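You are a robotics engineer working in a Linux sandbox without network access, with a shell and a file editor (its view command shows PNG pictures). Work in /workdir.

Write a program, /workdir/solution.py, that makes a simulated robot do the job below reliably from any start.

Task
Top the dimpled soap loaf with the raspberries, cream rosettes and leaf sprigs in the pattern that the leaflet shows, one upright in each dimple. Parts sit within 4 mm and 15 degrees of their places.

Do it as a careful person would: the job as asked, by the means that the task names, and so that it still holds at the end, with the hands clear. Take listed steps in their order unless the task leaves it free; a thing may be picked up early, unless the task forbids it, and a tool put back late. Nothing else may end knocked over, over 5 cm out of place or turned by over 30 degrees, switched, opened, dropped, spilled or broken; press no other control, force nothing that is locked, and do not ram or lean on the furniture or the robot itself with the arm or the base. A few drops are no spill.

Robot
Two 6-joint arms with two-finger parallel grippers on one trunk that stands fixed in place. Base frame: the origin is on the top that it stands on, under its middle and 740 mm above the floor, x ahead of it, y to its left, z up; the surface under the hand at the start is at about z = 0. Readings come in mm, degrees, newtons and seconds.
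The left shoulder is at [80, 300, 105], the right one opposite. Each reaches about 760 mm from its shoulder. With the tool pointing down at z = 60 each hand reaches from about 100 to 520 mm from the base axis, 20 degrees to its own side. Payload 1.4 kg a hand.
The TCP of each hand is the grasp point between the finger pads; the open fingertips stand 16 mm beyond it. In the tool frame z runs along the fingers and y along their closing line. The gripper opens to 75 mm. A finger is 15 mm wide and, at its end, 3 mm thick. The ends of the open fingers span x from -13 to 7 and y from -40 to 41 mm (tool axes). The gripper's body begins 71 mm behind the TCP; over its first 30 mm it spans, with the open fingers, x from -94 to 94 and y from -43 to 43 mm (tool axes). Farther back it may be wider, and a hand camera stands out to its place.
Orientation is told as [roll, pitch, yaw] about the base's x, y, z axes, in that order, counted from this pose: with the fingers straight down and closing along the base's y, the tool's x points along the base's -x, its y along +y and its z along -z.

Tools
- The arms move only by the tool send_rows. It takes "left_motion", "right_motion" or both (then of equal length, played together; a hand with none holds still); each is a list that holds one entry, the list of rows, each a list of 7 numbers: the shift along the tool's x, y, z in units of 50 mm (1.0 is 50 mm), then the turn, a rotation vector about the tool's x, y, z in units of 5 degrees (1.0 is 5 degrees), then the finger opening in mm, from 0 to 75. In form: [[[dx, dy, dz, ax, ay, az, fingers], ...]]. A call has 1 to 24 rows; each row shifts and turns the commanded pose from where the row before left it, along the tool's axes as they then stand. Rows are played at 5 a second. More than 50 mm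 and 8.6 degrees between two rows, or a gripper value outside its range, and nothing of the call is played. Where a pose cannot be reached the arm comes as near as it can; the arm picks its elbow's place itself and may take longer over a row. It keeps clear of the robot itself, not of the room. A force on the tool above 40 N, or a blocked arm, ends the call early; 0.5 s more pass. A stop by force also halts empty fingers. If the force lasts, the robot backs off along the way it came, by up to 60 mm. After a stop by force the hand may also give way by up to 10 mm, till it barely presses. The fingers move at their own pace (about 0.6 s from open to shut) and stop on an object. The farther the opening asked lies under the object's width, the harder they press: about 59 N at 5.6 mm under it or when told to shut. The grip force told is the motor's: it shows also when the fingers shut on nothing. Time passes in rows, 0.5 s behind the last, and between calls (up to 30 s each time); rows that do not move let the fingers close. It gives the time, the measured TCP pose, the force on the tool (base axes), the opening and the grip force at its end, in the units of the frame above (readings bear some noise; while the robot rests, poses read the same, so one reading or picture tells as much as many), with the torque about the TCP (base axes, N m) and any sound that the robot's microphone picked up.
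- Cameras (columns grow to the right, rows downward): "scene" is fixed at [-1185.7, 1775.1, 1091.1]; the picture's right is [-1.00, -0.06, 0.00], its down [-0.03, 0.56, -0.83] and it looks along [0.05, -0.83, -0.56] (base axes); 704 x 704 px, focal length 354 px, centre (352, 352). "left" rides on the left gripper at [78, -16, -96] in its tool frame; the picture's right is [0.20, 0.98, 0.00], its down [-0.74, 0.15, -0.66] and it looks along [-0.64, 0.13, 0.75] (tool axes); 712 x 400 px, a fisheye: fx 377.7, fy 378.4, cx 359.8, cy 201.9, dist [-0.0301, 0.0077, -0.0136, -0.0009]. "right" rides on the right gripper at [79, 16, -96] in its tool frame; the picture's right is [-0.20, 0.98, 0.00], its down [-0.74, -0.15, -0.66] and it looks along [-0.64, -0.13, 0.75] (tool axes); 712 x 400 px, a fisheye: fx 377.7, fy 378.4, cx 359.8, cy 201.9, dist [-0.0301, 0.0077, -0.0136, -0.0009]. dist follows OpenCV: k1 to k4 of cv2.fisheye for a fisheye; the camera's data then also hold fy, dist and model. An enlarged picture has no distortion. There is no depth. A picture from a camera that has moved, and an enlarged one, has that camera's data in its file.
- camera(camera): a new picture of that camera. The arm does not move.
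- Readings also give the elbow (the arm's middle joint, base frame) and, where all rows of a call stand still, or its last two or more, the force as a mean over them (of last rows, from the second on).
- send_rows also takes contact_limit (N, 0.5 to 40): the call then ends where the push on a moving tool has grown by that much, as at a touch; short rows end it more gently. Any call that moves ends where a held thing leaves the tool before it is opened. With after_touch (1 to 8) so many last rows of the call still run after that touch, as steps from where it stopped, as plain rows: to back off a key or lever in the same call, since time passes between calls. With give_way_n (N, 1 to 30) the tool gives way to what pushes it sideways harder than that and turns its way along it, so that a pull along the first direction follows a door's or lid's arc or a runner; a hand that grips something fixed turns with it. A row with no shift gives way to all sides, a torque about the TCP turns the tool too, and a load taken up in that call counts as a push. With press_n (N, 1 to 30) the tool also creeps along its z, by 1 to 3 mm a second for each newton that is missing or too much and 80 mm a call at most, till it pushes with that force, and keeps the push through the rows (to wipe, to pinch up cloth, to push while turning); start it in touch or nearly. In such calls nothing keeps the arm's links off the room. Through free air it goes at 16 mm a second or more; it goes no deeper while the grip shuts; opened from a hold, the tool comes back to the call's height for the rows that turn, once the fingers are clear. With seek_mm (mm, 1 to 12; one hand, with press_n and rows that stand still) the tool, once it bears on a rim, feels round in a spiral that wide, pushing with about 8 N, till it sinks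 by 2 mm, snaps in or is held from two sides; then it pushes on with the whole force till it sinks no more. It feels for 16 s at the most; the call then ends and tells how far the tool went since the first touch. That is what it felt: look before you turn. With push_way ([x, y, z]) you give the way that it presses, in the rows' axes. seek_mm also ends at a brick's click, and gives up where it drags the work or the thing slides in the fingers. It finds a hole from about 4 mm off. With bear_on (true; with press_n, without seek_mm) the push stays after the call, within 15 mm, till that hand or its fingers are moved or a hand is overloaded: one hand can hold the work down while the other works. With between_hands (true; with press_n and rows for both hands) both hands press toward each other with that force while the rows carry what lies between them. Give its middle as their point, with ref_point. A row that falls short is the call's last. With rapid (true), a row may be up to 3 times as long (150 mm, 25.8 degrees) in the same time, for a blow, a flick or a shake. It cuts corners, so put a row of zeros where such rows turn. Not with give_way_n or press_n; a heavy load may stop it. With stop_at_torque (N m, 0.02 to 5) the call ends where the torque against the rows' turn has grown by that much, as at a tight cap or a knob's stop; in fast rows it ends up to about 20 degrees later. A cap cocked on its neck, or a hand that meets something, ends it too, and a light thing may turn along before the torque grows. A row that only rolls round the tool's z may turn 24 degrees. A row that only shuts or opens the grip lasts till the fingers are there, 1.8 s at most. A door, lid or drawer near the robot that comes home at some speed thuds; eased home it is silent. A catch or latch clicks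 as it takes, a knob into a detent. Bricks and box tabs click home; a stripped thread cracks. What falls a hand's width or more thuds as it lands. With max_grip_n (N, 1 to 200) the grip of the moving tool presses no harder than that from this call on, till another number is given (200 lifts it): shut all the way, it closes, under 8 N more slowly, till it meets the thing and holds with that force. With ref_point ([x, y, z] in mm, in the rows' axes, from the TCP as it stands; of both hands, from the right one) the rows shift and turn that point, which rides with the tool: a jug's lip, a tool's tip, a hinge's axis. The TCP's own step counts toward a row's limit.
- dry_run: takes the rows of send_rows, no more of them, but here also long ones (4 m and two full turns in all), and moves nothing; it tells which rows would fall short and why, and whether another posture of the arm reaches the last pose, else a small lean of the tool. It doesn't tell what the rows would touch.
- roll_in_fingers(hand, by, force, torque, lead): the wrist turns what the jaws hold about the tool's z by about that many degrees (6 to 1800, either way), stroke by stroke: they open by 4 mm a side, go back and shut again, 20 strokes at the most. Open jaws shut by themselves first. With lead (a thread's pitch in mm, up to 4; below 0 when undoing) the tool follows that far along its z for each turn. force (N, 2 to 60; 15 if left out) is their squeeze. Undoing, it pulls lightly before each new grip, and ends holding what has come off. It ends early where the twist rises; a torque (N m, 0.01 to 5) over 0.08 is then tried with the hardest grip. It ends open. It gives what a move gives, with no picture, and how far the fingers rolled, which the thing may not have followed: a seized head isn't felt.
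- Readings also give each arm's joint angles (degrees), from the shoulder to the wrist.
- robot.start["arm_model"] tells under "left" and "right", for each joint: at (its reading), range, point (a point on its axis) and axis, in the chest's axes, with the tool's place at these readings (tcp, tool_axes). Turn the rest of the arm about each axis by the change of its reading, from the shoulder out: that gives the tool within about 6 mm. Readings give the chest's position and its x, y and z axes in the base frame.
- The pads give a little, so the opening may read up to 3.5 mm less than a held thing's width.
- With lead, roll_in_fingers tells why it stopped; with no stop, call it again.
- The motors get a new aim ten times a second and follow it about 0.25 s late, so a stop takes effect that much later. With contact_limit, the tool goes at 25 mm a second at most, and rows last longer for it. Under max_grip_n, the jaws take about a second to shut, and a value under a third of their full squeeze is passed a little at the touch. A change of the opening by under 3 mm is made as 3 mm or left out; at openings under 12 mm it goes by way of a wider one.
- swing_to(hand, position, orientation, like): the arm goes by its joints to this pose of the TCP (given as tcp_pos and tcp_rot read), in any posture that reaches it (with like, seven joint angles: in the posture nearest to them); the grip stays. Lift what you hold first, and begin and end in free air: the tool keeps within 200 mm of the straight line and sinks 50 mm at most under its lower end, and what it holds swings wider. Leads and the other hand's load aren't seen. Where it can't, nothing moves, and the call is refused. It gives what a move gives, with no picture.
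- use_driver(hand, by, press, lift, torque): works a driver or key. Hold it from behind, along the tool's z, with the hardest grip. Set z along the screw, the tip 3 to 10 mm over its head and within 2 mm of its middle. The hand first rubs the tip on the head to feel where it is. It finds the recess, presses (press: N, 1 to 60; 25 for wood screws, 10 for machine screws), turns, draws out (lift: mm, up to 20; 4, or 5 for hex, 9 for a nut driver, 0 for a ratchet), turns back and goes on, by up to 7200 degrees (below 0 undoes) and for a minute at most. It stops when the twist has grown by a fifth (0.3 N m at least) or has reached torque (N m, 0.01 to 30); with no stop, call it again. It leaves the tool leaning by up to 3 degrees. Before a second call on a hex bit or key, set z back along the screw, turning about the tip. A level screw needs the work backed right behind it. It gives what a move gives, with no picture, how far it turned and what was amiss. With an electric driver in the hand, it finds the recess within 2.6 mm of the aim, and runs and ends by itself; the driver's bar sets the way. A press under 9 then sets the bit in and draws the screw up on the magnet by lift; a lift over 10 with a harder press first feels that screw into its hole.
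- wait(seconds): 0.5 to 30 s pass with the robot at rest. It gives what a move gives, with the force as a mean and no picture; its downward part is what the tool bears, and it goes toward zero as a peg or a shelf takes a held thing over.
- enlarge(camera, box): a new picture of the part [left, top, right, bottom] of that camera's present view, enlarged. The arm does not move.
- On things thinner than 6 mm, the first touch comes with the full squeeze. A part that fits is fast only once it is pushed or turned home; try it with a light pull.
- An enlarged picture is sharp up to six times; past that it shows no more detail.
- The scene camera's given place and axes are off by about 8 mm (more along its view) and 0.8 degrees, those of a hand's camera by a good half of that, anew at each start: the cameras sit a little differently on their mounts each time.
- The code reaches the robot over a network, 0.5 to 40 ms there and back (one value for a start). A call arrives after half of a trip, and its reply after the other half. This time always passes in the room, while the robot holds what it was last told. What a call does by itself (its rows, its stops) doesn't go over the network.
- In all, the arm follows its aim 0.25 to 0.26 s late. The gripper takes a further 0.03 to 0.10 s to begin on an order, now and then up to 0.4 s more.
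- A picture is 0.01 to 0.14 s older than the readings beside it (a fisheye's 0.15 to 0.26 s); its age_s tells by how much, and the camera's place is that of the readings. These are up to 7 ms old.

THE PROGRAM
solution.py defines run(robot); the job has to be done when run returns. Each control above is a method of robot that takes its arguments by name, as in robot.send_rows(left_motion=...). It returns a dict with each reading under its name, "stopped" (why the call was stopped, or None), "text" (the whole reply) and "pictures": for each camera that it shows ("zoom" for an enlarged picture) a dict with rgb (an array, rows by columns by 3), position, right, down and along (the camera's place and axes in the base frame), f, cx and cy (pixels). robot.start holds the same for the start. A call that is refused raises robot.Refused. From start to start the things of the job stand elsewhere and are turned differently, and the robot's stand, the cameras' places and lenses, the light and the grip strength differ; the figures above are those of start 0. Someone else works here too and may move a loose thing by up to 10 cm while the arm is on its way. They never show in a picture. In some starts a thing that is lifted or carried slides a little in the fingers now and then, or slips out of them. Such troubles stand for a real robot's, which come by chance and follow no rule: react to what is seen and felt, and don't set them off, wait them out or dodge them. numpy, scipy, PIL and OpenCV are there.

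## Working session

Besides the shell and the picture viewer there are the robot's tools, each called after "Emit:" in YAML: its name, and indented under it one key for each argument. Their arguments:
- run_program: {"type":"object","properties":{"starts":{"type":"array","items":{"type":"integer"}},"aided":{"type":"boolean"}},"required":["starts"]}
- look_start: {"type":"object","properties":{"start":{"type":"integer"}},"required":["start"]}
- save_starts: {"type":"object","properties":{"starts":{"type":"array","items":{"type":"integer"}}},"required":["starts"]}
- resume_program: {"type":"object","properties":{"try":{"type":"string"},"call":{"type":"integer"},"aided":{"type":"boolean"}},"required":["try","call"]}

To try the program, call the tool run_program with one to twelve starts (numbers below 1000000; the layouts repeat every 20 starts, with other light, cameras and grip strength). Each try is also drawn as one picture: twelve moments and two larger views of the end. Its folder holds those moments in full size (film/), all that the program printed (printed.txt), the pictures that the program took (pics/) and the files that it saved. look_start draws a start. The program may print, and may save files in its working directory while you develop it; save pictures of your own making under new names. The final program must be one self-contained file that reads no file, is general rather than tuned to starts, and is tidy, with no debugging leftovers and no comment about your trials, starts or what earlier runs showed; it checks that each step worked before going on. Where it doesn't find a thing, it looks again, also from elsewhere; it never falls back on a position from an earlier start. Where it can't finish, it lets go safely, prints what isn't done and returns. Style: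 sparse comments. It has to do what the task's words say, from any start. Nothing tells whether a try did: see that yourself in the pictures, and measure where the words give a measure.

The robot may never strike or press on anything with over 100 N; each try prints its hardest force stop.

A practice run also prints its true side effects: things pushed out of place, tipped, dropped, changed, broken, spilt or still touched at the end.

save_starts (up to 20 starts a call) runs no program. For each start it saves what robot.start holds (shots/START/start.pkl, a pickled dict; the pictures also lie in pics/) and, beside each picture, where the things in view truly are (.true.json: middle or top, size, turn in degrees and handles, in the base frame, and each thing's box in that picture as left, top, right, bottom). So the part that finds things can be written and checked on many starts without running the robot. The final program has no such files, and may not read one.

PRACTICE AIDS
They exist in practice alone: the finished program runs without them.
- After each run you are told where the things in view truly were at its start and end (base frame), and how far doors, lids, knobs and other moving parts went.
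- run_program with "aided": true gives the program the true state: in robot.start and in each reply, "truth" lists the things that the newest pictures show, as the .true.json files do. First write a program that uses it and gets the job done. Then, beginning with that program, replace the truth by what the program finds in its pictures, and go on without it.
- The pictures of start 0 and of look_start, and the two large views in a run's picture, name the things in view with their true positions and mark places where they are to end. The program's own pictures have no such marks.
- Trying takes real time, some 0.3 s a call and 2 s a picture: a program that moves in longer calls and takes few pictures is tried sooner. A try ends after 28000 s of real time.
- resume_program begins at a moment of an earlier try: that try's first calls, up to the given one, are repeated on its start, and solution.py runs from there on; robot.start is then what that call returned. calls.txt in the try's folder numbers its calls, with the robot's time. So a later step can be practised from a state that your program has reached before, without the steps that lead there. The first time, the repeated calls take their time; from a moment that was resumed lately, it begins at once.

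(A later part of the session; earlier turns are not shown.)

```bash
cd /workdir/dev && cat p3_track.py p4_calib.py
```

```text
# Weights on log red, green and blue.
RED, YELLOW, PINK = np.float32([[1, -1, 0], [0, 1, -1], [1, -1.35, 0.35]])
LIGHT = np.float32([1, 1, 1]) / 3


class Picture:
    def __init__(self, camera, rgb, opening, hand_pose):
        self.camera, self.opening = camera, opening
        self.tone = np.log(cv2.GaussianBlur(np.float32(rgb), (0, 0), 0.7) + 6) - camera.cast
        self.blind = camera.blind(opening)
        self.put(hand_pose)

    def put(self, hand_pose):
        self.hand, self.eye = hand_pose, hand_pose @ self.camera.mount
        self.view = inv(self.eye)

    def project(self, X):
        return self.camera.project(apply(self.view, X))

    def hit(self, uv, z):
        """Where the pixels' rays meet the height z."""
        rays = self.camera.rays(uv) @ self.eye[:3, :3].T
        return self.eye[:3, 3] + rays * (self.eye[2, 3] - z) / np.maximum(-rays[..., 2:], 1e-3)

    def free(self, bodies=()):
        """Each pixel's distance from what the hand and these convex bodies hide."""
        mask = self.blind.copy()
        for X in bodies:
            self.camera.paint(mask, apply(self.view, X))
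        return cv2.distanceTransform(1 - mask, cv2.DIST_L2, 3)


# ---------------------------------------------------------------- fitting outlines to pictures

Outline = namedtuple("Outline", "points along inward mix blur group")


class Fit(namedtuple("Fit", "T information group found")):
    def share(self, which=Ellipsis, least=25):
        """How much of the visible outline was met, counting it as no fewer than so many points."""
        return self.found[which].sum() / max(least, len(self.found[which]))


def find_edges(picture, free, T, outline, window):
    """Looks across each visible outline point for the step of its colour mix."""
    uv = picture.project(apply(T, outline.points))
    along = unit(picture.project(apply(T, outline.points + outline.along)) - uv)
    normal = along[:, ::-1] * (1, -1)
    scale = ((picture.project(apply(T, outline.points + outline.inward)) - uv) * normal).sum(1)
    normal, scale = normal * np.sign(scale)[:, None], np.abs(scale)
    seen = np.flatnonzero((sample(free, uv) > 4) & (scale > 0.35) & (scale < 30))
    if len(seen) == 0:
        return seen, uv[seen], normal[seen], scale[seen], scale[seen]
    uv, along, normal = uv[seen], along[seen], normal[seen]
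    reach = np.clip(window * scale[seen], 1.5, 45)[:, None]
    step = 0.5 * max(1, window / 3)
    offsets = step * np.arange(-int(reach.max() / step) - 8, int(reach.max() / step) + 9)
    lines = uv[:, None] + offsets[:, None] * normal[:, None]
    tones = sum(sample(picture.tone, lines + k * along[:, None]) for k in (-1.5, 0, 1.5)) / 3
    slope = ndimage.gaussian_filter1d((tones @ outline.mix[seen, :, None])[..., 0], 2, order=1) * 5
    peak = (slope >= np.roll(slope, 1, 1)) & (slope >= np.roll(slope, -1, 1))
    merit = slope * np.exp(-0.5 * (offsets / reach) ** 2) * (peak & (np.abs(offsets) <= reach) & (sample(free, lines) > 3))
    rows, best = np.arange(len(seen)), np.clip(merit.argmax(1), 1, len(offsets) - 2)
    a, b, c = (slope[rows, best + k] for k in (-1, 0, 1))
    at = offsets[best] + step * np.clip(0.5 * (a - c) / (a - 2 * b + c - 1e-9), -1, 1)
    at -= outline.blur[seen]
    weight = np.clip(b, 0, 1) * (merit[rows, best] > 0.15)
    return seen, uv + at[:, None] * normal, normal, weight, reach[:, 0]


def fit_outline(views, start, pivot, spread, windows):
    """Moves a model from its starting pose till its outline lies on the edges in the pictures.

    views: (picture, free, outline_for(pose, window)); spread: the expected error about the pivot's axes.
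    """
    x, prior = np.zeros(6), np.diag(1 / np.square(spread))
    rest = inv(pivot) @ start

    def misses(x):
        T = pivot @ twist(x) @ rest
        return np.concatenate([((p.project(apply(T, X)) - uv) * n).sum(1) for p, X, uv, n in edges])

    for window in windows:
        T, edges, extras = pivot @ twist(x) @ rest, [], []
        for picture, free, outline_for in views:
            outline = outline_for(T, window)
            seen, uv, normal, weight, reach = find_edges(picture, free, T, outline, window)
            edges.append((picture, outline.points[seen], uv, normal))
            extras.append((weight, np.maximum(reach / 3, 0.8), outline.group[seen]))
        weight, tolerance, group = map(np.concatenate, zip(*extras))
        for _ in range(3):
            r = misses(x)
            J = np.transpose([(misses(x + d) - r) / 1e-4 for d in np.eye(6) * 1e-4])
            WJ = J.T * weight / (1 + (r / tolerance) ** 2) ** 2 / tolerance ** 2 / 2
            x = x - np.linalg.solve(WJ @ J + prior, WJ @ r + prior @ x)
    found = (np.abs(misses(x)) < 1.8 * tolerance) & (weight > 0.25)
    return Fit(pivot @ twist(x) @ rest, WJ @ J, group, found)


def silhouette(V, eye, spacing):
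    """Points, tangents and inward ways along the outline of the convex body with corners V."""
    ahead = unit(V.mean(0) - eye)
    across = unit(np.cross(ahead, (0.3, 0.9, 0.1)))
    xy = (V - eye) @ np.c_[across, np.cross(ahead, across)] / ((V - eye) @ ahead)[:, None]
    ring = V[cv2.convexHull(np.float32(xy * 100), returnPoints=False)[:, 0]]
    ring = np.r_[ring, ring[:1]]
    run = np.r_[0, np.cumsum(norm(np.diff(ring, axis=0)))]
    at = np.arange(spacing / 2, run[-1], spacing)
    points = np.transpose([np.interp(at, run, column) for column in ring.T])
    along = unit(np.diff(ring, axis=0))[np.searchsorted(run, at) - 1]
    return points, along, unit(np.cross(points - eye, along))


def finger_outline(picture, T, window):
    pieces, eye = [], (inv(T) @ picture.eye)[:3, 3]
    for V in finger_corners(picture.opening):
        for k, spacing in enumerate((1.2, 4)):
            points, along, inward = silhouette(V[k:k + 2].reshape(-1, 3), eye, spacing)
            keep = (np.abs(along[:, 2]) > 0.1) | (points[:, 2] > -1)
            pieces.append((points[keep], along[keep], inward[keep]))
    points, along, inward = map(np.concatenate, zip(*pieces))
    return Outline(points, along, inward, np.tile(-3 * LIGHT, (len(points), 1)), np.full(len(points), 0.7), np.zeros(len(points), int))


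def fit_fingers(pictures):
    """Where the fingers truly stand in the frame that the camera's given place refers to."""
    views = []
    for picture in pictures:
        picture.put(np.eye(4))
        free = np.pad(np.full(np.subtract(picture.camera.shape, 12), 9, np.float32), 6)
        views.append((picture, free, partial(finger_outline, picture)))
    spread = np.r_[5, 4, 7, [0.2 * DEG] * 3]
    return fit_outline(views, np.eye(4), pictures[0].eye, spread, (11, 8, 6, 4, 2.5, 1.5, 1, 0.7))


# ---------------------------------------------------------------- the loaf

SOAP_Z, RIM_Z, DIMPLE_RADIUS = 78.0, 84.0, 13.1
INNER, OUTER = np.array([157.2, 45.1]), np.array([166.0, 54.4])
DIMPLES = np.array([(42 * (i - (n - 1) / 2), y, SOAP_Z) for y, n in ((27, 6), (0, 7), (-27, 6)) for i in range(n)])
STARS = grid((-145, 145), (-33, 33), [SOAP_Z])
ENDS, SIDES, HOLLOWS = 0, 1, 2


def loaf_outline(picture, T, window):
    pieces, eye = [], (inv(T) @ picture.eye)[:3, 3]
    for axis, sign, half in product((0, 1), (-1, 1), (INNER, OUTER)):
        near, way = sign * eye[axis] > half[axis], sign * np.eye(3)[axis]
        if half is INNER:
            z, inward, mix = RIM_Z if near else SOAP_Z + 1.1, way, 3 * (YELLOW - PINK)
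            blur = BL[0 + near]
        else:
            z, inward, mix = 0 if near else RIM_Z, -way, 3 * YELLOW
            blur = BL[2 + near]
        along = np.eye(3)[1 - axis]
        for t in np.linspace(4 - half[1 - axis], half[1 - axis] - 4, (18, 64)[axis]):
            pieces.append((way * half[axis] + t * along + z * UP, along, inward, mix, blur, axis))
    if window < 7:
        mix = 12 * PINK if window > 2.5 else DMIX
        for (i, centre), way in product(enumerate(DIMPLES), circle(24)):
            pieces.append((centre + DIMPLE_RADIUS * way, way[[1, 0, 2]] * (1, -1, 1), -way, mix, BL[4], HOLLOWS + i))
    return Outline(*map(np.array, zip(*pieces)))
BL = [1.2, 1.2, 1.0, 1.2, 0.6]
DMIX = 6 * PINK - (0, 6, 0)


def fit_loaf(picture, guess, bodies, known):
    """The loaf's outline fitted near a guess that is rough or known, or None if it isn't there."""
    windows = (6, 4, 3, 2.5, 2) if known else (14, 10, 8, 6, 4, 3, 2.5, 2)
    spread = np.repeat((3, 0.012) if known else (20, 0.06), 3)
    fit = fit_outline([(picture, picture.free(bodies), partial(loaf_outline, picture))], guess, picture.hand, spread, windows)
    hollows = fit.group >= HOLLOWS
    if known:
        good = fit.share(~hollows, 50) > 0.6 and (hollows.sum() < 40 or fit.share(hollows) > 0.45)
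    else:
        good = fit.share(fit.group == ENDS, 22) > 0.55 and fit.share(fit.group == SIDES) > 0.65
        good = good and (fit.share(hollows, 60) > 0.55 or fit.share(~hollows, 200) > 0.85)
    return fit if good and fit.T[2, 2] > np.cos(10 * DEG) and abs(fit.T[2, 3]) < 45 else None


def guess_loaf(picture, bodies):
    """Likely poses of the loaf: pink rectangles of its size in a plan of the table."""
    cell = 4
    xs, ys = np.arange(-100, 760, cell), np.arange(-600, 600, cell)
    uv = picture.project(grid(xs, ys, [SOAP_Z])).reshape(len(xs), len(ys), 2)
    pink = sample(picture.tone @ PINK, uv)
    plan = np.float32(np.clip(np.minimum(pink - 0.15, 0.75 - pink) * 15, -1, 1) * (sample(picture.free(bodies), uv) > 3))
    offsets = np.arange(-50, 51) * cell
    best, best_yaw = np.full(plan.shape, -1.0), np.zeros(plan.shape)
    for yaw in np.arange(0, 180, 3) * DEG:
        out = (np.abs(apply(turn(2, -yaw), grid(offsets, offsets, [0]))[:, :2]) - INNER).max(1)
        kernel = np.float32(out < -3) - 0.7 * ((out > 3) & (out < 24))
        score = cv2.filter2D(plan, -1, kernel.reshape(101, 101) / np.sum(out < -3), borderType=cv2.BORDER_CONSTANT)
        best_yaw[score > best] = yaw
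        best = np.maximum(best, score)
    peaks = np.argwhere((best == ndimage.maximum_filter(best, 31)) & (best > 0.35))
    return [flat((xs[i], ys[j], best_yaw[i, j])) for i, j in sorted(peaks, key=lambda p: -best[tuple(p)])[:3]]


# ---------------------------------------------------------------- where the hands truly are

# Rows: joint offsets, sag per N m, backlash, and what is left at the fingertips.
USUAL_ERRORS = np.array([[0, 0, 0, 0, 0, 0], [0, 0.08, 0.15, 0.5, 0.5, 0], [-0.15, 0, 0, 0, -0.1, -0.07], [0] * 6]) * DEG
ERROR_SPREAD = np.array([[1, 1, 1, 2, 1.5, 3.5], [0.01, 0.05, 0.1, 0.3, 0.5, 0.01], [0.08, 0.05, 0.05, 0.05, 0.08, 0.08],
                         [0.3 / DEG] * 3 + [0.5] * 3]) * DEG
SLOP = np.r_[[0.4] * 3, [0.2 * DEG] * 3]

Sighting = namedtuple("Sighting", "hand q torque play stand in_loaf weight")


def true_pose(chain, errors, q, torque, play):
    return chain.fk(q + errors[0] + errors[1] * torque + errors[2] * play) @ twist(errors[3])


def calibrate(hands, sightings, stands):
    """The arms' errors and the loaf's stands (x, y, yaw) that best explain all sightings, and the misfit."""
    split = len(hands) * USUAL_ERRORS.size
    groups = [[np.array(column) for column in zip(*(s[1:] for s in sightings if s.hand is hand))] for hand in hands]

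    def unpack(x):
        return USUAL_ERRORS + x[:split].reshape(-1, 4, 6) * ERROR_SPREAD, x[split:].reshape(-1, 3)

    def misses(x):
        errors, stands = unpack(x)
        out = [x[:split]]
        for hand, e, group in zip(hands, errors, groups):
            if group:
                q, torque, play, stand, in_loaf, weight = group
                gap = untwist(inv(flat(stands[stand]) @ in_loaf) @ true_pose(hand.chain, e, q, torque, play))
                out.append((weight @ gap[..., None]).ravel())
        return np.concatenate(out)

    x = np.r_[np.ravel([(hand.errors - USUAL_ERRORS) / ERROR_SPREAD for hand in hands]), np.ravel(stands)]
    for _ in range(2):
        r = misses(x)
        J = np.transpose([(misses(x + d) - r) / 1e-5 for d in np.eye(len(x)) * 1e-5])
        x = x - np.linalg.solve(J.T @ J + 1e-6 * np.eye(len(x)), J.T @ r)
    return *unpack(x), np.sum(misses(x) ** 2)


def white_balance(picture):
    """The camera's colour cast, told from the table."""
    red, yellow = picture.tone @ RED, picture.tone @ YELLOW
    table = (np.abs(red - 0.13) < 0.15) & (np.abs(yellow - 0.3) < 0.18) & (picture.tone[..., 1] > 4.3) & (picture.blind == 0)
    if table.sum() < 5000:
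        return 0
    return np.float32([np.median(red[table]) - 0.12, 0, 0.26 - np.median(yellow[table])])
```

```bash
cd /workdir/dev && cat p5_parts.py p6_hand.py
```

```text
# ---------------------------------------------------------------- the toppings

RASPBERRY, ROSETTE, LEAF = range(3)
NAMES = "raspberry", "cream rosette", "leaf sprig"
# Radius against height.
PROFILES = (np.array([[7, 0], [9.5, 3], [10.3, 7], [9.6, 12], [7, 17], [3, 19.7]]),
            np.array([[7.5, 0], [9.3, 3], [9.8, 7], [7.8, 12], [4.5, 17], [1.5, 20.5]]),
            np.array([[9.8, 0], [9.8, 3], [9.6, 8], [9.4, 14], [8, 20], [5, 25]]))
SHAPES = [np.concatenate([circle(20) * r + z * UP for r, z in profile]) for profile in PROFILES]
TRAY_Z = 4.0


def kind_of(tone):
    red, yellow = tone @ RED, tone @ YELLOW
    if 0.55 < red < 1.15 and yellow < 0.35:
        return RASPBERRY
    if -0.22 < red < 0.15 and yellow - red > 0.29:
        return LEAF
    if -0.1 < red < 0.2 and yellow - red / 2 > 0.08 and yellow - red < 0.29:
        return ROSETTE
    return None


def core_tone(picture, free, T):
    """The colour in the middle of a part, if that is in sight."""
    uv = picture.project(apply(T, grid((-4, 0, 4), (-4, 0, 4), (5, 9, 13))))
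    seen = sample(free, uv) > 1
    return np.median(sample(picture.tone, uv)[seen], 0) if seen.sum() > 8 else None


STANDING = (4, 4, 0.01, 1e-4, 1e-4, 1e-4)


def fit_part(picture, free, kind, guess, spread=STANDING, windows=(5, 4, 3, 2.5, 2.5)):
    """A part's outline fitted near a guess, or None if no part of that kind is there."""
    tone = core_tone(picture, free, guess)
    if tone is None or kind_of(tone) != kind:
        return None
    basis = np.array([RED, YELLOW, 0.25 * LIGHT])

    def outline_for(T, window):
        points, along, inward = silhouette(SHAPES[kind], (inv(T) @ picture.eye)[:3, 3], 1.2)
        behind = sample(picture.tone, picture.project(apply(T, points - (window + 1) * inward)))
        contrast = (tone - behind) @ basis.T
        mix = 2 * contrast / np.maximum(norm(contrast), 0.2)[:, None] ** 2 @ basis
        return Outline(points, along, inward, mix, np.full(len(points), -0.5), np.zeros(len(points), int))

    return fit_outline([(picture, free, outline_for)], guess, guess @ shift(0, 0, 9), np.array(spread), windows)


def spot_parts(picture, free, floor):
    """Small things that stand out from what they lie on and have a part's colour and outline."""
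    cell = 1.5
    xs, ys = (np.arange(c - 420, c + 420, cell) for c in picture.eye[:2, 3])
    X = grid(xs, ys, [floor + 10]).reshape(len(xs), len(ys), 3)
    uv = picture.project(X)
    seen = (sample(free, uv) > 1) & (unit(picture.eye[:3, 3] - X)[..., 2] > 0.5)
    plan = sample(picture.tone, uv) @ np.array([RED, YELLOW, 0.3 * LIGHT]).T
    plan = np.uint8(np.clip(plan * 110 + (80, 80, -80), 0, 255))
    odd = np.float32(np.minimum(norm(np.float32(plan) - cv2.medianBlur(plan, 31)) / 22, 1) * seen)
    r = norm(grid(np.arange(-14, 15), np.arange(-14, 15), [0])).reshape(29, 29) * cell
    disc, ring = r < 9, (r > 15) & (r < 21)
    score = cv2.filter2D(odd, -1, disc / disc.sum() - ring / ring.sum())
    found = []
    for i, j in np.argwhere((score == ndimage.maximum_filter(score, 13)) & (score > 0.4)):
        T = shift(xs[i], ys[j], floor)
        tone = core_tone(picture, free, T)
        kind = None if tone is None else kind_of(tone)
        fit = None if kind is None else fit_part(picture, free, kind, T)
        if fit is not None and fit.share(least=40) > 0.55:
            found.append((kind, fit))
    return found


# ---------------------------------------------------------------- the leaflet

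CARD_SCALE, CARD_SLOPE, CARD_MIDDLE = 1.19, 63 * DEG, 175
CARD = np.array([(x, y, z) for x in (-210, 210) for y, z in ((0, 0), (135, 265), (193, 0))], float)


def symbol(tone, field):
    if tone @ RED > 0.6:
        return RASPBERRY
    if tone @ RED < -0.25:
        return LEAF
    if abs(tone @ PINK) < 0.12 and (tone - field)[1] > 0.05:
        return ROSETTE
    return None


def read_leaflet(picture):
    """The card's stand and the kind shown for each dimple; if it is only partly seen, a point on it."""
    free = picture.free()
    pink = cv2.morphologyEx(np.uint8((picture.tone @ PINK > 0.13) & (picture.tone @ YELLOW < 0.3) & (free > 1)), cv2.MORPH_OPEN, np.ones((3, 3)))
    green = (picture.tone @ RED < -0.4) & (picture.tone @ YELLOW > 0.2)
    glimpse = None
    for contour in cv2.findContours(pink, cv2.RETR_EXTERNAL, cv2.CHAIN_APPROX_NONE)[0]:
        inside = cv2.fillConvexPoly(np.zeros_like(pink), cv2.convexHull(contour), 1) > 0
        if inside.sum() < 1500 or green[inside].mean() < 0.015:
            continue
        rays = picture.camera.rays(contour[:, 0])
        facing = pose(Rotation.align_vectors([rays.mean(0)], [UP])[0].as_matrix())
        rays = apply(inv(facing), rays)
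        glimpse = apply(picture.eye @ facing, UP * min(500, 378 * np.sqrt(30000 / inside.sum())))
        hull = cv2.convexHull(np.float32(rays[:, :2] / rays[:, 2:] * 1000))
        corners = cv2.approxPolyDP(hull, 0.02 * cv2.arcLength(hull, True), True)[:, 0] / 1000
        if len(corners) != 4:
            continue
        field = np.array([(-1, 1, 0), (1, 1, 0), (1, -1, 0), (-1, -1, 0)]) * np.r_[INNER, 0] * CARD_SCALE
        for k in range(4):
            _, rotation, place = cv2.solvePnP(field, np.roll(np.float64(corners), k, 0), np.eye(3), None, flags=cv2.SOLVEPNP_SQPNP)
            T = picture.eye @ facing @ twist(np.r_[place.ravel(), rotation.ravel()])
            if abs(np.arcsin(T[2, 1]) - CARD_SLOPE) > 15 * DEG or abs(T[2, 3] - CARD_MIDDLE * np.sin(CARD_SLOPE)) > 40:
                continue
            spots = picture.project(apply(T, (DIMPLES[:, None] * (1, 1, 0) + 3.5 * circle(8)) * CARD_SCALE))
            tones = np.median(sample(picture.tone, spots), 1)
            pattern = [symbol(tone, np.median(picture.tone[inside], 0)) for tone in tones]
            if None not in pattern and sample(free, spots).min() > 0:
                stand = flat((T[0, 3], T[1, 3], np.arctan2(T[1, 0], T[0, 0]))) @ shift(0, -CARD_MIDDLE * np.cos(CARD_SLOPE), 0)
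                return stand, pattern, T[:3, 3]
    return None, None, glimpse


# ---------------------------------------------------------------- moving a hand

FRICTION = np.array([0.15, 0.25, 0.25, 0.2, 0.22, 0.15]) * DEG
GRIP_N = 6


class Mishap(Exception):
    """A step did not go as planned; the job looks again and goes on."""


def eased(length):
    """Fractions of a way that is so many full rows long, with a soft start and a softer end."""
    n = 2
    while True:
        k = np.arange(n)
        speed = np.minimum(np.minimum((k + 1) / 2.5, ((n - k) / 4) ** 1.7), 1)
        if speed.sum() >= length:
            return np.cumsum(speed) / speed.sum()
        n += 1


class Hand:
    def __init__(self, robot, side):
        self.robot, self.side = robot, side
        self.sign = 1 if side == "left" else -1
        self.chain = Chain(robot.start, side)
        self.errors, self.sightings = USUAL_ERRORS, 0
        self.play, self.bias = np.zeros(6), np.zeros(6)
        self.read(robot.start)
        self.command, self.opening = self.q, self.width
        self.camera = Camera(robot.start["pictures"][side], self.chain.fk(self.q))
        self.held = None

    def read(self, reply):
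        R = Rotation.from_euler("xyz", reply[self.side + "_tcp_rot"], degrees=True).as_matrix()
        self.q = self.chain.ik(pose(R, reply[self.side + "_tcp_pos"]) @ DOWN @ TIP)
        self.width = reply[self.side + "_grip_width"]

    def offset(self, q, play=0):
        """True joint angles less their readings."""
        return self.errors[0] + self.errors[1] * self.chain.gravity(q) + self.errors[2] * play

    @property
    def angles(self):
        return self.q + self.offset(self.q, self.play)

    @property
    def pose(self):
        return self.chain.fk(self.angles) @ twist(self.errors[3])

    def angles_for(self, T):
        return self.chain.ik(T @ inv(twist(self.errors[3])))

    def slack(self, angles):
        return self.chain.slack(angles - self.offset(self.q))

    def send(self, path, **options):
        """Plays commanded joint angles, a row for each."""
        poses = self.chain.fk(np.r_[[self.command], path]) @ inv(TIP)
        steps = untwist(inv(poses[:-1]) @ poses[1:]) / np.repeat([50, 5 * DEG], 3)
        rows = np.c_[steps, np.full(len(steps), self.opening)].tolist()
        for i in range(0, len(rows), 24):
            before = self.q
            reply = self.robot.send_rows(**{self.side + "_motion": [rows[i:i + 24]]}, **options)
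            self.read(reply)
            self.play = np.clip(self.play + (self.q - before) / (0.15 * DEG), -1, 1)
            self.command = path[min(i + 24, len(rows)) - 1]
            if reply["stopped"]:
                self.command = self.q - self.bias
                raise Mishap(f"the {self.side} hand was stopped: {reply['stopped']}")

    def move(self, *goals, pace=40, extra=0):
        """Goes to true joint angles by the joints, or to a true pose in a straight line.

        The command leads each joint by its friction. Returns what the joints still lack.
        """
        path, command, angles, play, sure = [], self.command, self.angles, self.play, np.zeros(6)
        for goal in goals:
            there = self.angles_for(goal) if goal.ndim == 2 else goal
            if not self.slack(there) > -2:
                raise Mishap(f"a pose is out of the {self.side} arm's reach")
            step, angles = there - angles, there
            way = np.sign(step) * (np.abs(step) > 0.06 * DEG)
            play = np.where(way, way, play)
            sure = np.where(np.abs(step) > 0.6 * DEG, way, sure)
            target = there - self.offset(there - self.offset(there), play)
            start, command = command, target + FRICTION * way - self.bias + extra * (extra * way > 0)
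            fine = np.linspace(start, command, 41)
            if goal.ndim == 2:
                poses = self.chain.fk(fine)
                poses[:, :3, 3] = np.linspace(poses[0, :3, 3], poses[-1, :3, 3], 41)
                fine = np.where(np.isnan(self.chain.ik(poses)), fine, self.chain.ik(poses))
            poses = self.chain.fk(fine) @ inv(TIP)
            steps = untwist(inv(poses[:-1]) @ poses[1:])
            size = np.maximum.reduce([norm(steps[:, :3]), norm(steps[:, 3:]) * 310, np.abs(np.diff(fine, axis=0)).max(1) * 280])
            run = np.r_[0, np.cumsum(size + 1e-9)]
            path += list(np.transpose([np.interp(eased(run[-1] / pace) * run[-1], run, column) for column in fine.T]))
        self.send(np.array(path))
        self.play = np.where(sure, sure, self.play)
        lack = target - self.q
        if norm(self.chain.fk(target)[:3, 3] - self.chain.fk(self.q)[:3, 3]) > 12 or np.abs(lack).max() > 4 * DEG:
            self.command = self.q - self.bias
            raise Mishap(f"the {self.side} arm fell short")
        if np.all(extra == 0):
            self.bias -= 0.3 * np.clip(lack, -0.5 * DEG, 0.5 * DEG)
        return lack * (lack * way > 0)

    def reach(self, T, tolerance, tries=4, pace=15):
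        """Goes straight to a pose, then takes up what friction has left."""
        extra = 0
        for _ in range(tries):
            extra = extra + self.move(T, pace=pace, extra=extra)
            if norm(self.pose[:3, 3] - T[:3, 3]) < tolerance:
                break

    def grip(self, opening):
        self.opening = float(opening)
        self.send(np.tile(self.command, (5, 1)), max_grip_n=GRIP_N)

    def look(self):
        rgb = self.robot.camera(camera=self.side)["pictures"][self.side]["rgb"]
        return Picture(self.camera, rgb, self.width, self.pose)

    def balls(self, angles):
        """Spheres round the hand and the arm: centres and radii. The hand's come first."""
        F = self.chain.frames(angles)
        hand = np.array([(x, y, -99, 28) for x in (-74, -42, -10) for y in (-24, 24)]
                        + [(86, -16 * self.sign, -119, 26), (40, -8 * self.sign, -130, 16), (-44, 0, -135, 42)])
        P = F[..., :3, 3]
        centres = [hand[:, :3] @ np.swapaxes(F[..., 6, :3, :3], -1, -2) + P[..., 6:, :],
                   P[..., 4:5, :] + 45 * F[..., 3:4, :3, 0], P[..., 4:5, :]]
        centres += [P[..., j:j + 1, :] + np.linspace(0, 0.8, 5)[:, None] * (P[..., j - 1:j, :] - P[..., j:j + 1, :]) for j in (3, 2)]
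        return np.concatenate(centres + [P[..., 1:2, :]], -2), np.r_[hand[:, 3], 46, 42, [44] * 10, 55]


# ---------------------------------------------------------------- what stands on the table

DIMPLE_DEPTH = 3.0
HEIGHTS = 20, 21.5, 26


class Part:
    def __init__(self, kind, T):
        self.kind, self.T = kind, T

    @property
    def middle(self):
        return apply(self.T, 10 * UP)


def box_gap(X, half, top):
    out = np.concatenate([np.abs(X[..., :2]) - half, X[..., 2:] - top], -1)
    return norm(np.maximum(out, 0)) + np.minimum(out.max(-1), 0)


class Scene:
    def __init__(self, hands):
        self.hands = hands
        self.loaf = self.card = self.pattern = None
        self.loose, self.topped = [], {}

    def seat(self, dimple, loaf=None):
        return (self.loaf if loaf is None else loaf) @ shift(*DIMPLES[dimple] - DIMPLE_DEPTH * UP)

    def parts(self):
        return self.loose + [Part(kind, self.seat(i)) for i, kind in self.topped.items() if self.loaf is not None]

    def fixed_gap(self, X, sink=0):
        """Distance from the robot's feet and mast, the mould, the leaflet, and the table and soap as if lower by sink."""
        gaps = [X[..., 2] - TRAY_Z + sink, norm(X[..., :2]) - 50]
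        gaps += [box_gap(X - hand.chain.base, half, top) for hand in self.hands for half, top in (((42, 105), 25), ((45, 45), 80))]
        if self.loaf is None:
            gaps.append(X[..., 2] - 110)
        else:
            L = apply(inv(self.loaf), X)
            cavity = (INNER - np.abs(L[..., :2])).min(-1)
            gaps += [box_gap(L, OUTER, SOAP_Z - sink), np.maximum(box_gap(L, OUTER, RIM_Z), cavity)]
            gaps.append(np.maximum(norm(np.abs(L[..., :2]) - STARS[3, :2]) - 10, L[..., 2] - 88))
        if self.card is None:
            gaps.append(np.maximum(350 - X[..., 0], X[..., 2] - 300))
        else:
            C = apply(inv(self.card), X)
            face = C[..., 2] * np.cos(CARD_SLOPE) - C[..., 1] * np.sin(CARD_SLOPE)
            gaps.append(np.maximum(box_gap(C - (0, 95, 0), (210, 100), 265), face) - 8)
        return np.minimum.reduce(gaps)

    def part_gap(self, X, skip=None):
        gap = np.full(X.shape[:-1], 99.0)
        for part in self.parts():
            if skip is None or norm(part.middle - skip) > 12:
                d = X - part.middle
                size = 10.5 if part.T[2, 2] > 0.9 else 15
                gap = np.minimum(gap, np.maximum(norm(d[..., :2]) - size, d[..., 2] + 10 - HEIGHTS[part.kind]))
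        return gap

    def gap(self, hand, angles, opening=None, skip=None, fine=False):
        """The least room round the arm in each posture."""
        angles = np.nan_to_num(angles)
        centres, radii = hand.balls(angles)
        heights = -np.r_[np.arange(0, 33, 4), 45, 68, 91] if fine else FINGER[:, 0]
        points = finger_corners(hand.opening if opening is None else opening, heights).reshape(-1, 3)
        if hand.held is not None and not fine:
            points = np.r_[points, apply(hand.held.T, SHAPES[hand.held.kind][::5])]
        T = hand.chain.fk(angles)
        X = np.concatenate([points @ np.swapaxes(T[..., :3, :3], -1, -2) + T[..., None, :3, 3], centres[..., :-4, :]], -2)
        r = np.r_[np.zeros(len(points)), radii[:-4]]
        gaps = [(np.minimum(self.fixed_gap(X, 4 * fine), self.part_gap(X, skip)) - r).min(-1)]
        other, = (h for h in self.hands if h is not hand)
        mine = np.concatenate([centres, T[..., None, :3, 3] - 30 * T[..., None, :3, 2]], -2), np.r_[radii, 45]
        theirs = np.r_[other.balls(other.angles)[0], apply(other.pose, [-30 * UP])], mine[1]
        for (A, a), (B, b) in ((mine, theirs), ((centres[..., :9, :], radii[:9]), (centres[..., -5:, :], radii[-5:] - 10))):
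            gaps.append((norm(A[..., None, :] - B[..., None, :, :]) - a[:, None] - b).min((-1, -2)))
        return np.minimum.reduce(gaps)

    def bodies(self):
        """The big things that hide parts of the table."""
        out = [] if self.card is None else [apply(self.card, CARD)]
        if self.loaf is not None:
            out.append(apply(self.loaf, grid((-167, 167), (-55, 55), (0, RIM_Z))))
        return out

    def robot_bodies(self, hand):
        out = [grid((-45, 45), (-45, 45), (0, 60))] + [h.chain.base + grid((-42, 42), (-105, 105), (0, 25)) for h in self.hands]
        cube = grid((-0.8, 0.8), (-0.8, 0.8), (-0.8, 0.8))
        for h in self.hands:
            centres, radii = h.balls(h.angles)
            out += [c + r * cube for c, r in list(zip(centres, radii))[-6 if h is hand else 0:]]
        return out
```

```bash
cd /workdir/dev && cat p7_job.py
```

```text
# ---------------------------------------------------------------- the job

CARRY_Z = 120
GRASP_Z = 6.5, 6.5, 6.5
OPEN, WIDE = 29, 75
TILTS = np.array([10, 17, 24]) * DEG


class Job:
    def __init__(self, robot):
        self.hands = [Hand(robot, side) for side in ("left", "right")]
        self.scene = Scene(self.hands)
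        self.sightings, self.stands, self.misfit = [], np.zeros((0, 3)), 0
        self.glimpse, self.last_loaf = None, None
        random = np.random.default_rng(0).uniform((-90, -35, 30, -20, -65, -112), (90, 50, 130, 98, 65, 112), (9000, 6)) * DEG
        self.lookouts, self.visits = {}, {}
        for hand in self.hands:
            tips = hand.chain.fk(random)[:, :3, 3]
            useful = (hand.chain.slack(random) > 7) & (tips[:, 2] > 130) & (tips[:, 0] > 100) & (np.abs(tips[:, 1]) < 470)
            self.lookouts[hand] = random[useful & (hand.chain.fk(random)[:, 2, 2] < -0.3)]
            self.visits[hand] = np.zeros(len(self.lookouts[hand]))

    # ---- getting about

    def margin(self, hand):
        return 6 if hand.sightings > 4 else 20

    def rise(self, hand):
        """The pose straight above the hand at carrying height, as a list that is empty if it is there."""
        T = hand.pose
        for z in np.arange(CARRY_Z, T[2, 3] + 4, -8):
            above = raised(T, z - T[2, 3])
            if hand.slack(hand.angles_for(above)) > 0:
                return [above]
        return []

    def route(self, hand, goal, detours=80):
        """Clear waypoints from where the hand is to these joint angles, or None."""
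        def clear(a, b):
            gaps = self.scene.gap(hand, np.linspace(a, b, 20))
            return gaps.min() >= min(self.margin(hand), gaps[0] - 1, gaps[-1] - 1)

        rise = self.rise(hand)
        start = hand.angles_for(rise[0]) if rise else hand.angles
        if clear(start, goal):
            return rise + [goal]
        arches = (start + goal) / 2 + np.outer([4, 8, 14, 22], (0, -DEG, 0, 0, 0, 0))
        vias = self.lookouts[hand]
        vias = np.r_[arches, vias[np.argsort(norm(vias - start) + norm(vias - goal))[:detours]]]
        for via in vias[(self.scene.gap(hand, vias) > self.margin(hand)) & (hand.slack(vias) > 2)]:
            if clear(start, via) and clear(via, goal):
                return rise + [via, goal]
        return None

    def travel(self, hand, goal, *then):
        way = self.route(hand, goal)
        if way is None:
            raise Mishap(f"the {hand.side} hand finds no clear way")
        hand.move(*way, *then)

    def home(self, hand):
        return hand.chain.ik(grasp_pose(hand.chain.base + (165, 110 * hand.sign, 145), 25 * DEG * hand.sign, 14 * DEG))

    def park(self, hand):
        if np.abs(hand.angles - self.home(hand)).max() > 8 * DEG:
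            self.travel(hand, self.home(hand))

    def employ(self, hand):
        for other in self.hands:
            if other is not hand:
                self.park(other)

    def get_ready(self):
        """Draws the hands back and measures where each camera sits behind its fingers."""
        for hand in self.hands:
            p = hand.pose[:3, 3]
            hand.move(grasp_pose((min(p[0] - 60, 290), p[1], max(p[2], 135)), 0, 12 * DEG), self.home(hand))
        for hand in self.hands:
            for attempt in range(4):
                hand.move(hand.chain.ik(grasp_pose(hand.chain.base + (190, 0, 145), (25 * attempt - 30) * DEG * hand.sign, 12 * DEG)))
                pictures = []
                for opening in (18, 45, WIDE):
                    hand.grip(opening)
                    pictures.append(hand.look())
                fit = fit_fingers(pictures)
                if fit.share() > 0.65:
                    break
            else:
                raise Mishap(f"the {hand.side} camera doesn't make out its fingers")
            hand.camera.mount = inv(fit.T) @ hand.camera.mount
            hand.camera.cast += white_balance(pictures[-1])
            self.park(hand)

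    # ---- looking

    def quality(self, camera, free, eyes, spots, face, distance):
        """How well each spot is seen from each of these camera poses, from 0 to 1."""
        V = spots - eyes[:, None, :3, 3]
        seen = np.minimum(sample(free, camera.project(V @ eyes[:, :3, :3])) / 25, 1)
        steep = np.clip((-unit(V) @ face - 0.45) / 0.4, 0, 1)
        near = np.clip(2 - norm(V) / distance, 0, 1)
        if self.scene.loaf is not None and spots[0, 2] < 40:
            for z in (45, RIM_Z):
                crossing = spots + V * ((z - spots[:, 2]) / np.minimum(V[..., 2], -1))[..., None]
                seen *= box_gap(apply(inv(self.scene.loaf), crossing), OUTER, 100) > 10
        return seen * steep * near

    def survey(self, spots, wanted, distance=320, face=UP, hands=None, variety=0.5):
        """Takes the picture that shows most of the wanted spots, and lowers the wish for those."""
        choices = []
        for hand in hands or [h for h in self.hands if h.held is None]:
            free = cv2.distanceTransform(1 - hand.camera.blind(WIDE), cv2.DIST_L2, 3)
            eyes = hand.chain.fk(self.lookouts[hand]) @ hand.camera.mount
            merit = self.quality(hand.camera, free, eyes, spots, face, distance) @ wanted
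            merit *= variety ** self.visits[hand] * (1 - 0.04 * norm(self.lookouts[hand] - hand.angles))
            choices += [(merit[i], hand, i) for i in np.argsort(-merit)[:400]]
        for _, hand, i in sorted(choices, key=lambda choice: -choice[0]):
            goal = self.lookouts[hand][i]
            if self.scene.gap(hand, goal, WIDE) > self.margin(hand) + 5 and hand.slack(goal) > 3:
                self.employ(hand)
                hand.opening = hand.opening if self.rise(hand) else WIDE
                way = self.route(hand, goal, 25)
                if way:
                    break
        else:
            raise Mishap("no place to look from")
        self.visits[hand] += np.exp(-norm(self.lookouts[hand] - goal) ** 2 / 0.6)
        hand.move(*way)
        if hand.opening != WIDE:
            hand.grip(WIDE)
        picture = hand.look()
        self.note_loaf(hand, picture)
        if self.scene.card is None and hand.sightings > 2:
            self.scene.card, self.scene.pattern, glimpse = read_leaflet(picture)
            self.glimpse = self.glimpse if glimpse is None else glimpse
        wanted *= 1 - 0.85 * self.quality(hand.camera, picture.free(), picture.eye[None], spots, face, distance)[0]
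        return hand, picture

    def covers(self, hand, picture, but=None):
        """The parts on the loaf and in the hand, a little enlarged."""
        parts = [part for part in self.scene.parts() if part.T[2, 3] > 60 and (but is None or norm(part.middle - but) > 12)]
        if hand.held is not None:
            parts.append(Part(hand.held.kind, picture.hand @ hand.held.T))
        return [apply(part.T, SHAPES[part.kind] * 1.1) for part in parts]

    def take_sighting(self, hand, picture, fit, stands):
        """Adds a fit of the loaf to the calibration, unless it disagrees with the loaf's last stand."""
        scatter = 4 * inv(fit.information + np.diag(np.repeat((30.0, 0.1), 3) ** -2)) + np.diag(SLOP ** 2)
        sighting = Sighting(hand, hand.q, hand.chain.gravity(hand.q), hand.play, len(stands) - 1,
                            inv(fit.T) @ picture.hand, np.linalg.cholesky(inv(scatter)).T)
        errors, stands, misfit = calibrate(self.hands, self.sightings + [sighting], stands)
        if misfit > self.misfit + 90:
            return None
        self.sightings.append(sighting)
        self.stands, self.misfit, self.scene.loaf = stands, misfit, flat(stands[-1])
        hand.sightings += 1
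        for h, e in zip(self.hands, errors):
            h.errors = e
        picture.put(hand.pose)
        return picture.hand @ inv(sighting.in_loaf)

    def note_loaf(self, hand, picture):
        """The loaf's pose as this picture shows it, or None. Notices when the loaf has been moved."""
        scene = self.scene
        if scene.loaf is not None and hand.sightings > 3:
            fit = fit_loaf(picture, scene.loaf, self.covers(hand, picture), True)
            here = None if fit is None else self.take_sighting(hand, picture, fit, self.stands)
            if here is not None:
                return here
        for guess in guess_loaf(picture, [] if scene.card is None else [apply(scene.card, CARD)]):
            if len(self.stands) and np.cos(np.arctan2(guess[1, 0], guess[0, 0]) - self.stands[-1, 2]) < 0:
                guess = guess @ turn(2, np.pi)
            covers = [apply(scene.seat(i, guess), SHAPES[kind] * 1.1) for i, kind in scene.topped.items()]
            fit = fit_loaf(picture, guess, covers, False)
            if fit is not None:
                here = self.take_sighting(hand, picture, fit, self.stands) if len(self.stands) else None
                if here is None:
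                    stand = *fit.T[:2, 3], np.arctan2(fit.T[1, 0], fit.T[0, 0])
                    here = self.take_sighting(hand, picture, fit, np.r_[self.stands, [stand]])
                return here
        return None

    def table_spots(self, z):
        """Places all over the table, with a weight that is highest ahead of the robot."""
        spots = grid(np.arange(60, 661, 50), np.arange(-525, 526, 50), [z])
        return spots, np.exp(-((spots[:, 0] - 270) / 280) ** 2 - (spots[:, 1] / 600) ** 2)

    def find_loaf(self):
        spots, wanted = self.table_spots(SOAP_Z)
        wanted *= np.exp(-(spots[:, 1] / 250) ** 2)
        for _ in range(12):
            if self.scene.loaf is not None:
                return
            self.survey(spots, wanted, 380)
        raise Mishap("the loaf is not to be seen")

    def calibrate_hand(self, hand):
        """Looks at the loaf from all sorts of postures."""
        for k in range(16):
            if hand.sightings >= 8:
                return
            spots = apply(self.scene.loaf, grid((-160, -80, 0, 80, 160), (-45, 45), [SOAP_Z]))
            self.survey(spots, np.ones(len(spots)), (300, 190)[k % 2], hands=[hand], variety=0.25)
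        raise Mishap(f"the {hand.side} camera doesn't make out the loaf")

    def find_leaflet(self):
        spots = grid((450, 550), np.arange(-400, 401, 50), (100, 200))
        wanted = np.ones(len(spots))
        for k in range(14):
            if self.scene.card is not None:
                return
            if self.glimpse is None or k % 3 == 2:
                self.survey(spots, wanted, 450, unit(np.array([-2, 0, 1])))
            else:
                ahead = unit(self.glimpse * (1, 1, 0))
                across = np.outer(np.arange(-200, 201, 50), np.cross(UP, ahead))
                field = np.concatenate([self.glimpse + across + k * (0.5 * ahead + UP) for k in (-55, 0, 55)])
                self.survey(field, np.ones(len(field)), 400, unit(UP - 2 * ahead))
        raise Mishap("the leaflet can't be read")

    def note_parts(self, hand, picture):
        """Brings the list of parts on the trays and the table up to date."""
        scene = self.scene
        free = picture.free(scene.bodies() + scene.robot_bodies(hand) + self.covers(hand, picture))
        found = [Part(kind, fit.T) for kind, fit in spot_parts(picture, free, TRAY_Z)]
        found = [part for part in found if scene.fixed_gap(part.middle + 10 * UP) > 5]
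        for part in scene.loose:
            seen = self.quality(hand.camera, free, picture.eye[None], part.middle[None], UP, 320)[0, 0] > 0.6
            tone = core_tone(picture, free, part.T)
            gone = seen and part.T[2, 3] < 60 and (tone is None or kind_of(tone) != part.kind)
            if not gone and all(norm(part.middle - new.middle) > 17 for new in found):
                found.append(part)
        scene.loose = found

    def spare(self, kind):
        """Parts of a kind that are not in their place yet."""
        scene = self.scene
        wrong = [Part(kind, scene.seat(i)) for i, k in scene.topped.items() if k == kind != scene.pattern[i]]
        return wrong + [part for part in scene.loose if part.kind == kind]

    def find_parts(self, kinds, looks):
        """Looks round the table till as many parts of these kinds are known as the pattern still lacks."""
        scene = self.scene
        spots, wanted = self.table_spots(12)
        for _ in range(looks):
            lacking = [kind for i, kind in enumerate(scene.pattern) if scene.topped.get(i) != kind]
            if all(len(self.spare(kind)) >= lacking.count(kind) for kind in kinds):
                return
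            self.note_parts(*self.survey(spots, wanted))

    # ---- moving a part

    def holds(self, hand, T, grip):
        """The best hand pose that has a part at T when it sits at grip in the hand, and its merit."""
        out = T[:2, 3] - hand.chain.base[:2]
        turns = np.arange(-110, 111, 10) * DEG
        heading = np.arctan2(*(-inv(grip)[1::-1, 0]))
        G = shift(*T[:3, 3]) @ turn(2, np.arctan2(out[1], out[0]) + turns - heading) @ inv(grip)
        lifts = np.array([0, 12, 30, (CARRY_Z - G[0, 2, 3]) / 2, CARRY_Z - G[0, 2, 3]])
        angles = hand.angles_for(np.array([raised(G, dz) for dz in lifts]))
        slack = hand.slack(angles).min(0)
        G, angles, turns, slack = G[slack > 2], angles[:, slack > 2], turns[slack > 2], slack[slack > 2]
        if len(G) == 0:
            return -99, None
        middle = apply(T, 10 * UP)
        room = self.scene.gap(hand, angles, OPEN, middle, fine=True).min(0)
        eyes = (raised(G, 35) @ hand.camera.mount)[:, :3, 3]
        sight = T[:3, 3] + np.arange(15, 130, 8)[:, None, None] * unit(eyes - T[:3, 3])
        view = np.minimum(self.scene.part_gap(sight, middle), self.scene.fixed_gap(sight + 6 * UP)).min(0)
        merit = np.minimum(room, 5) - 1.2 * np.abs(turns) + 0.2 * np.minimum(view, 8) + 0.3 * np.minimum(slack, 8) - 99 * (room < 0)
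        return merit.max(), G[merit.argmax()]

    def plan(self, part, target):
        """The best way to take a part to a pose with one hand: merit, hand and grasp."""
        best = -50, None, None
        for hand, tilt in product(self.hands, TILTS):
            grip = inv(grasp_pose(GRASP_Z[part.kind] * UP, 0, tilt))
            taking, grasp = self.holds(hand, part.T, grip)
            if taking > -50:
                merit = taking + self.holds(hand, target, grip)[0] - 0.15 * tilt / DEG
                best = max(best, (merit, hand, grasp), key=lambda way: way[0])
        return best

    def choose(self):
        """The next hand, part, grasp and dimple; a dimple beyond the hand's reach is served by way of another."""
        scene = self.scene
        empty = [i for i in range(len(DIMPLES)) if i not in scene.topped]
        for kind in (RASPBERRY, ROSETTE, LEAF):
            if any(scene.pattern[i] == kind for i in empty) and not self.spare(kind):
                self.find_parts([kind], 12)
            parts = sorted(self.spare(kind), key=lambda p: min(norm(p.middle - h.chain.base) for h in self.hands) - 9 * p.T[2, 3])
            if not parts:
                continue
            goals = sorted((i for i in empty if scene.pattern[i] == kind), key=lambda i: -norm(scene.seat(i)[:3, 3] - parts[-1].middle))
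            for goal in goals:
                ways = [(*self.plan(part, scene.seat(goal)), part) for part in parts[:1 if parts[0].T[2, 3] > 60 else 3]]
                _, hand, grasp, part = max(ways, key=lambda way: way[0])
                if hand:
                    return hand, part, grasp, goal
                for via in sorted(empty, key=lambda i: norm(scene.seat(i)[:3, 3] - parts[0].middle))[::-1]:
                    _, hand, grasp = self.plan(parts[0], scene.seat(via))
                    if hand and via != goal and self.plan(Part(kind, scene.seat(via)), scene.seat(goal))[1]:
                        return hand, parts[0], grasp, via
        raise Mishap("no part can be brought to its dimple")

    def locate(self, hand, picture, part):
        """The part's pose from close by."""
        scene = self.scene
        if part.T[2, 3] < 60:
            self.note_parts(hand, picture)
            near = [p for p in scene.loose if p.kind == part.kind and norm(p.middle - part.middle) < 17 and p is not part]
            return near[0] if near else None
        here = self.note_loaf(hand, picture)
        if here is None:
            return None
        guess = here @ inv(scene.loaf) @ part.T
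        fit = fit_part(picture, picture.free(), part.kind, guess)
        return Part(part.kind, fit.T) if fit is not None and fit.share() > 0.5 else None

    def pick(self, hand, part, grasp):
        scene = self.scene
        self.employ(hand)
        hand.opening = OPEN if not self.rise(hand) or hand.opening < 40 else hand.opening
        top = raised(grasp, CARRY_Z - grasp[2, 3])
        self.travel(hand, hand.angles_for(top), raised(grasp, 36))
        if hand.opening != OPEN:
            hand.grip(OPEN)
        found = self.locate(hand, hand.look(), part)
        if found is None:
            scene.loose = [p for p in scene.loose if p is not part]
            raise Mishap(f"a {NAMES[part.kind]} is not where it was")
        grasp = shift(*(found.middle - part.middle)) @ grasp
        if scene.gap(hand, hand.angles_for(grasp), OPEN, found.middle, fine=True) < -1.5:
            raise Mishap(f"there is no room round a {NAMES[part.kind]}")
        hand.reach(raised(grasp, 26), 1.2, 2)
        hand.reach(grasp, 0.7, 3)
        hand.grip(0)
        scene.loose = [p for p in scene.loose if norm(p.middle - found.middle) > 12]
        scene.topped = {i: k for i, k in scene.topped.items() if norm(scene.seat(i)[:3, 3] - found.T[:3, 3]) > 12}
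        if not 12 < hand.width < 25:
            hand.grip(OPEN)
            raise Mishap(f"the fingers missed a {NAMES[part.kind]}")
        grip = inv(hand.pose) @ found.T
        grip[1, 3] = 0
        hand.held = Part(part.kind, grip)
        hand.move(raised(hand.pose, 28), pace=15)

    def check_grip(self, hand, picture):
        held = hand.held
        if hand.width < 10:
            raise Mishap(f"a {NAMES[held.kind]} slipped out")
        return fit_part(picture, picture.free(), held.kind, picture.hand @ held.T, (1.5, 0.3, 1.5, 1e-4, 1e-4, 1e-4))

    def place(self, hand, dimple):
        scene, kind = self.scene, hand.held.kind
        for _ in range(4):
            merit, G = self.holds(hand, scene.seat(dimple), hand.held.T)
            if merit < -50:
                raise Mishap("the dimple is out of reach")
            stands, in_loaf = len(self.stands), inv(scene.loaf) @ G
            self.travel(hand, hand.angles_for(raised(G, CARRY_Z - G[2, 3])))
            picture = hand.look()
            here = self.note_loaf(hand, picture)
            if here is None:
                scene.loaf = None
                self.find_loaf()
            elif len(self.stands) == stands:
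                break
        else:
            raise Mishap("the loaf can't be made out from above the dimple")
        self.check_grip(hand, picture)
        hand.reach(raised(here @ in_loaf, 10), 1.0, 2)
        picture = hand.look()
        closer = self.note_loaf(hand, picture)
        here = here if closer is None else closer
        self.check_grip(hand, picture)
        hand.reach(raised(here @ in_loaf, 0.7), 0.6, 2, pace=8)
        hand.grip(hand.width + 7)
        hand.held = None
        scene.topped[dimple] = kind
        hand.move(raised(hand.pose, 30), pace=15)
        picture = hand.look()
        here = self.note_loaf(hand, picture)
        seat = scene.seat(dimple, here)
        fit = fit_part(picture, picture.free(), kind, seat)
        print(NAMES[kind], dimple, None if fit is None else (np.round((inv(seat) @ fit.T)[:2, 3], 1), round(fit.share(), 2)))

    def recover(self):
        for hand in self.hands:
            if hand.held is not None and hand.width < 10:
                hand.held = None
                hand.grip(OPEN)

    def work(self):
        self.get_ready()
        self.find_loaf()
        for hand in self.hands:
            self.calibrate_hand(hand)
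        self.find_leaflet()
        self.find_parts(range(3), 10)
        mishaps = 0
        while mishaps < 6 and any(self.scene.topped.get(i) != kind for i, kind in enumerate(self.scene.pattern)):
            try:
                self.find_loaf()
                hand, part, grasp, dimple = self.choose()
                self.pick(hand, part, grasp)
                self.place(hand, dimple)
            except Mishap as mishap:
                print(mishap)
                mishaps += 1
                self.recover()
                if any(hand.held for hand in self.hands):
                    break
        for hand in self.hands:
            self.park(hand)


def run(robot):
    Job(robot).work()
```

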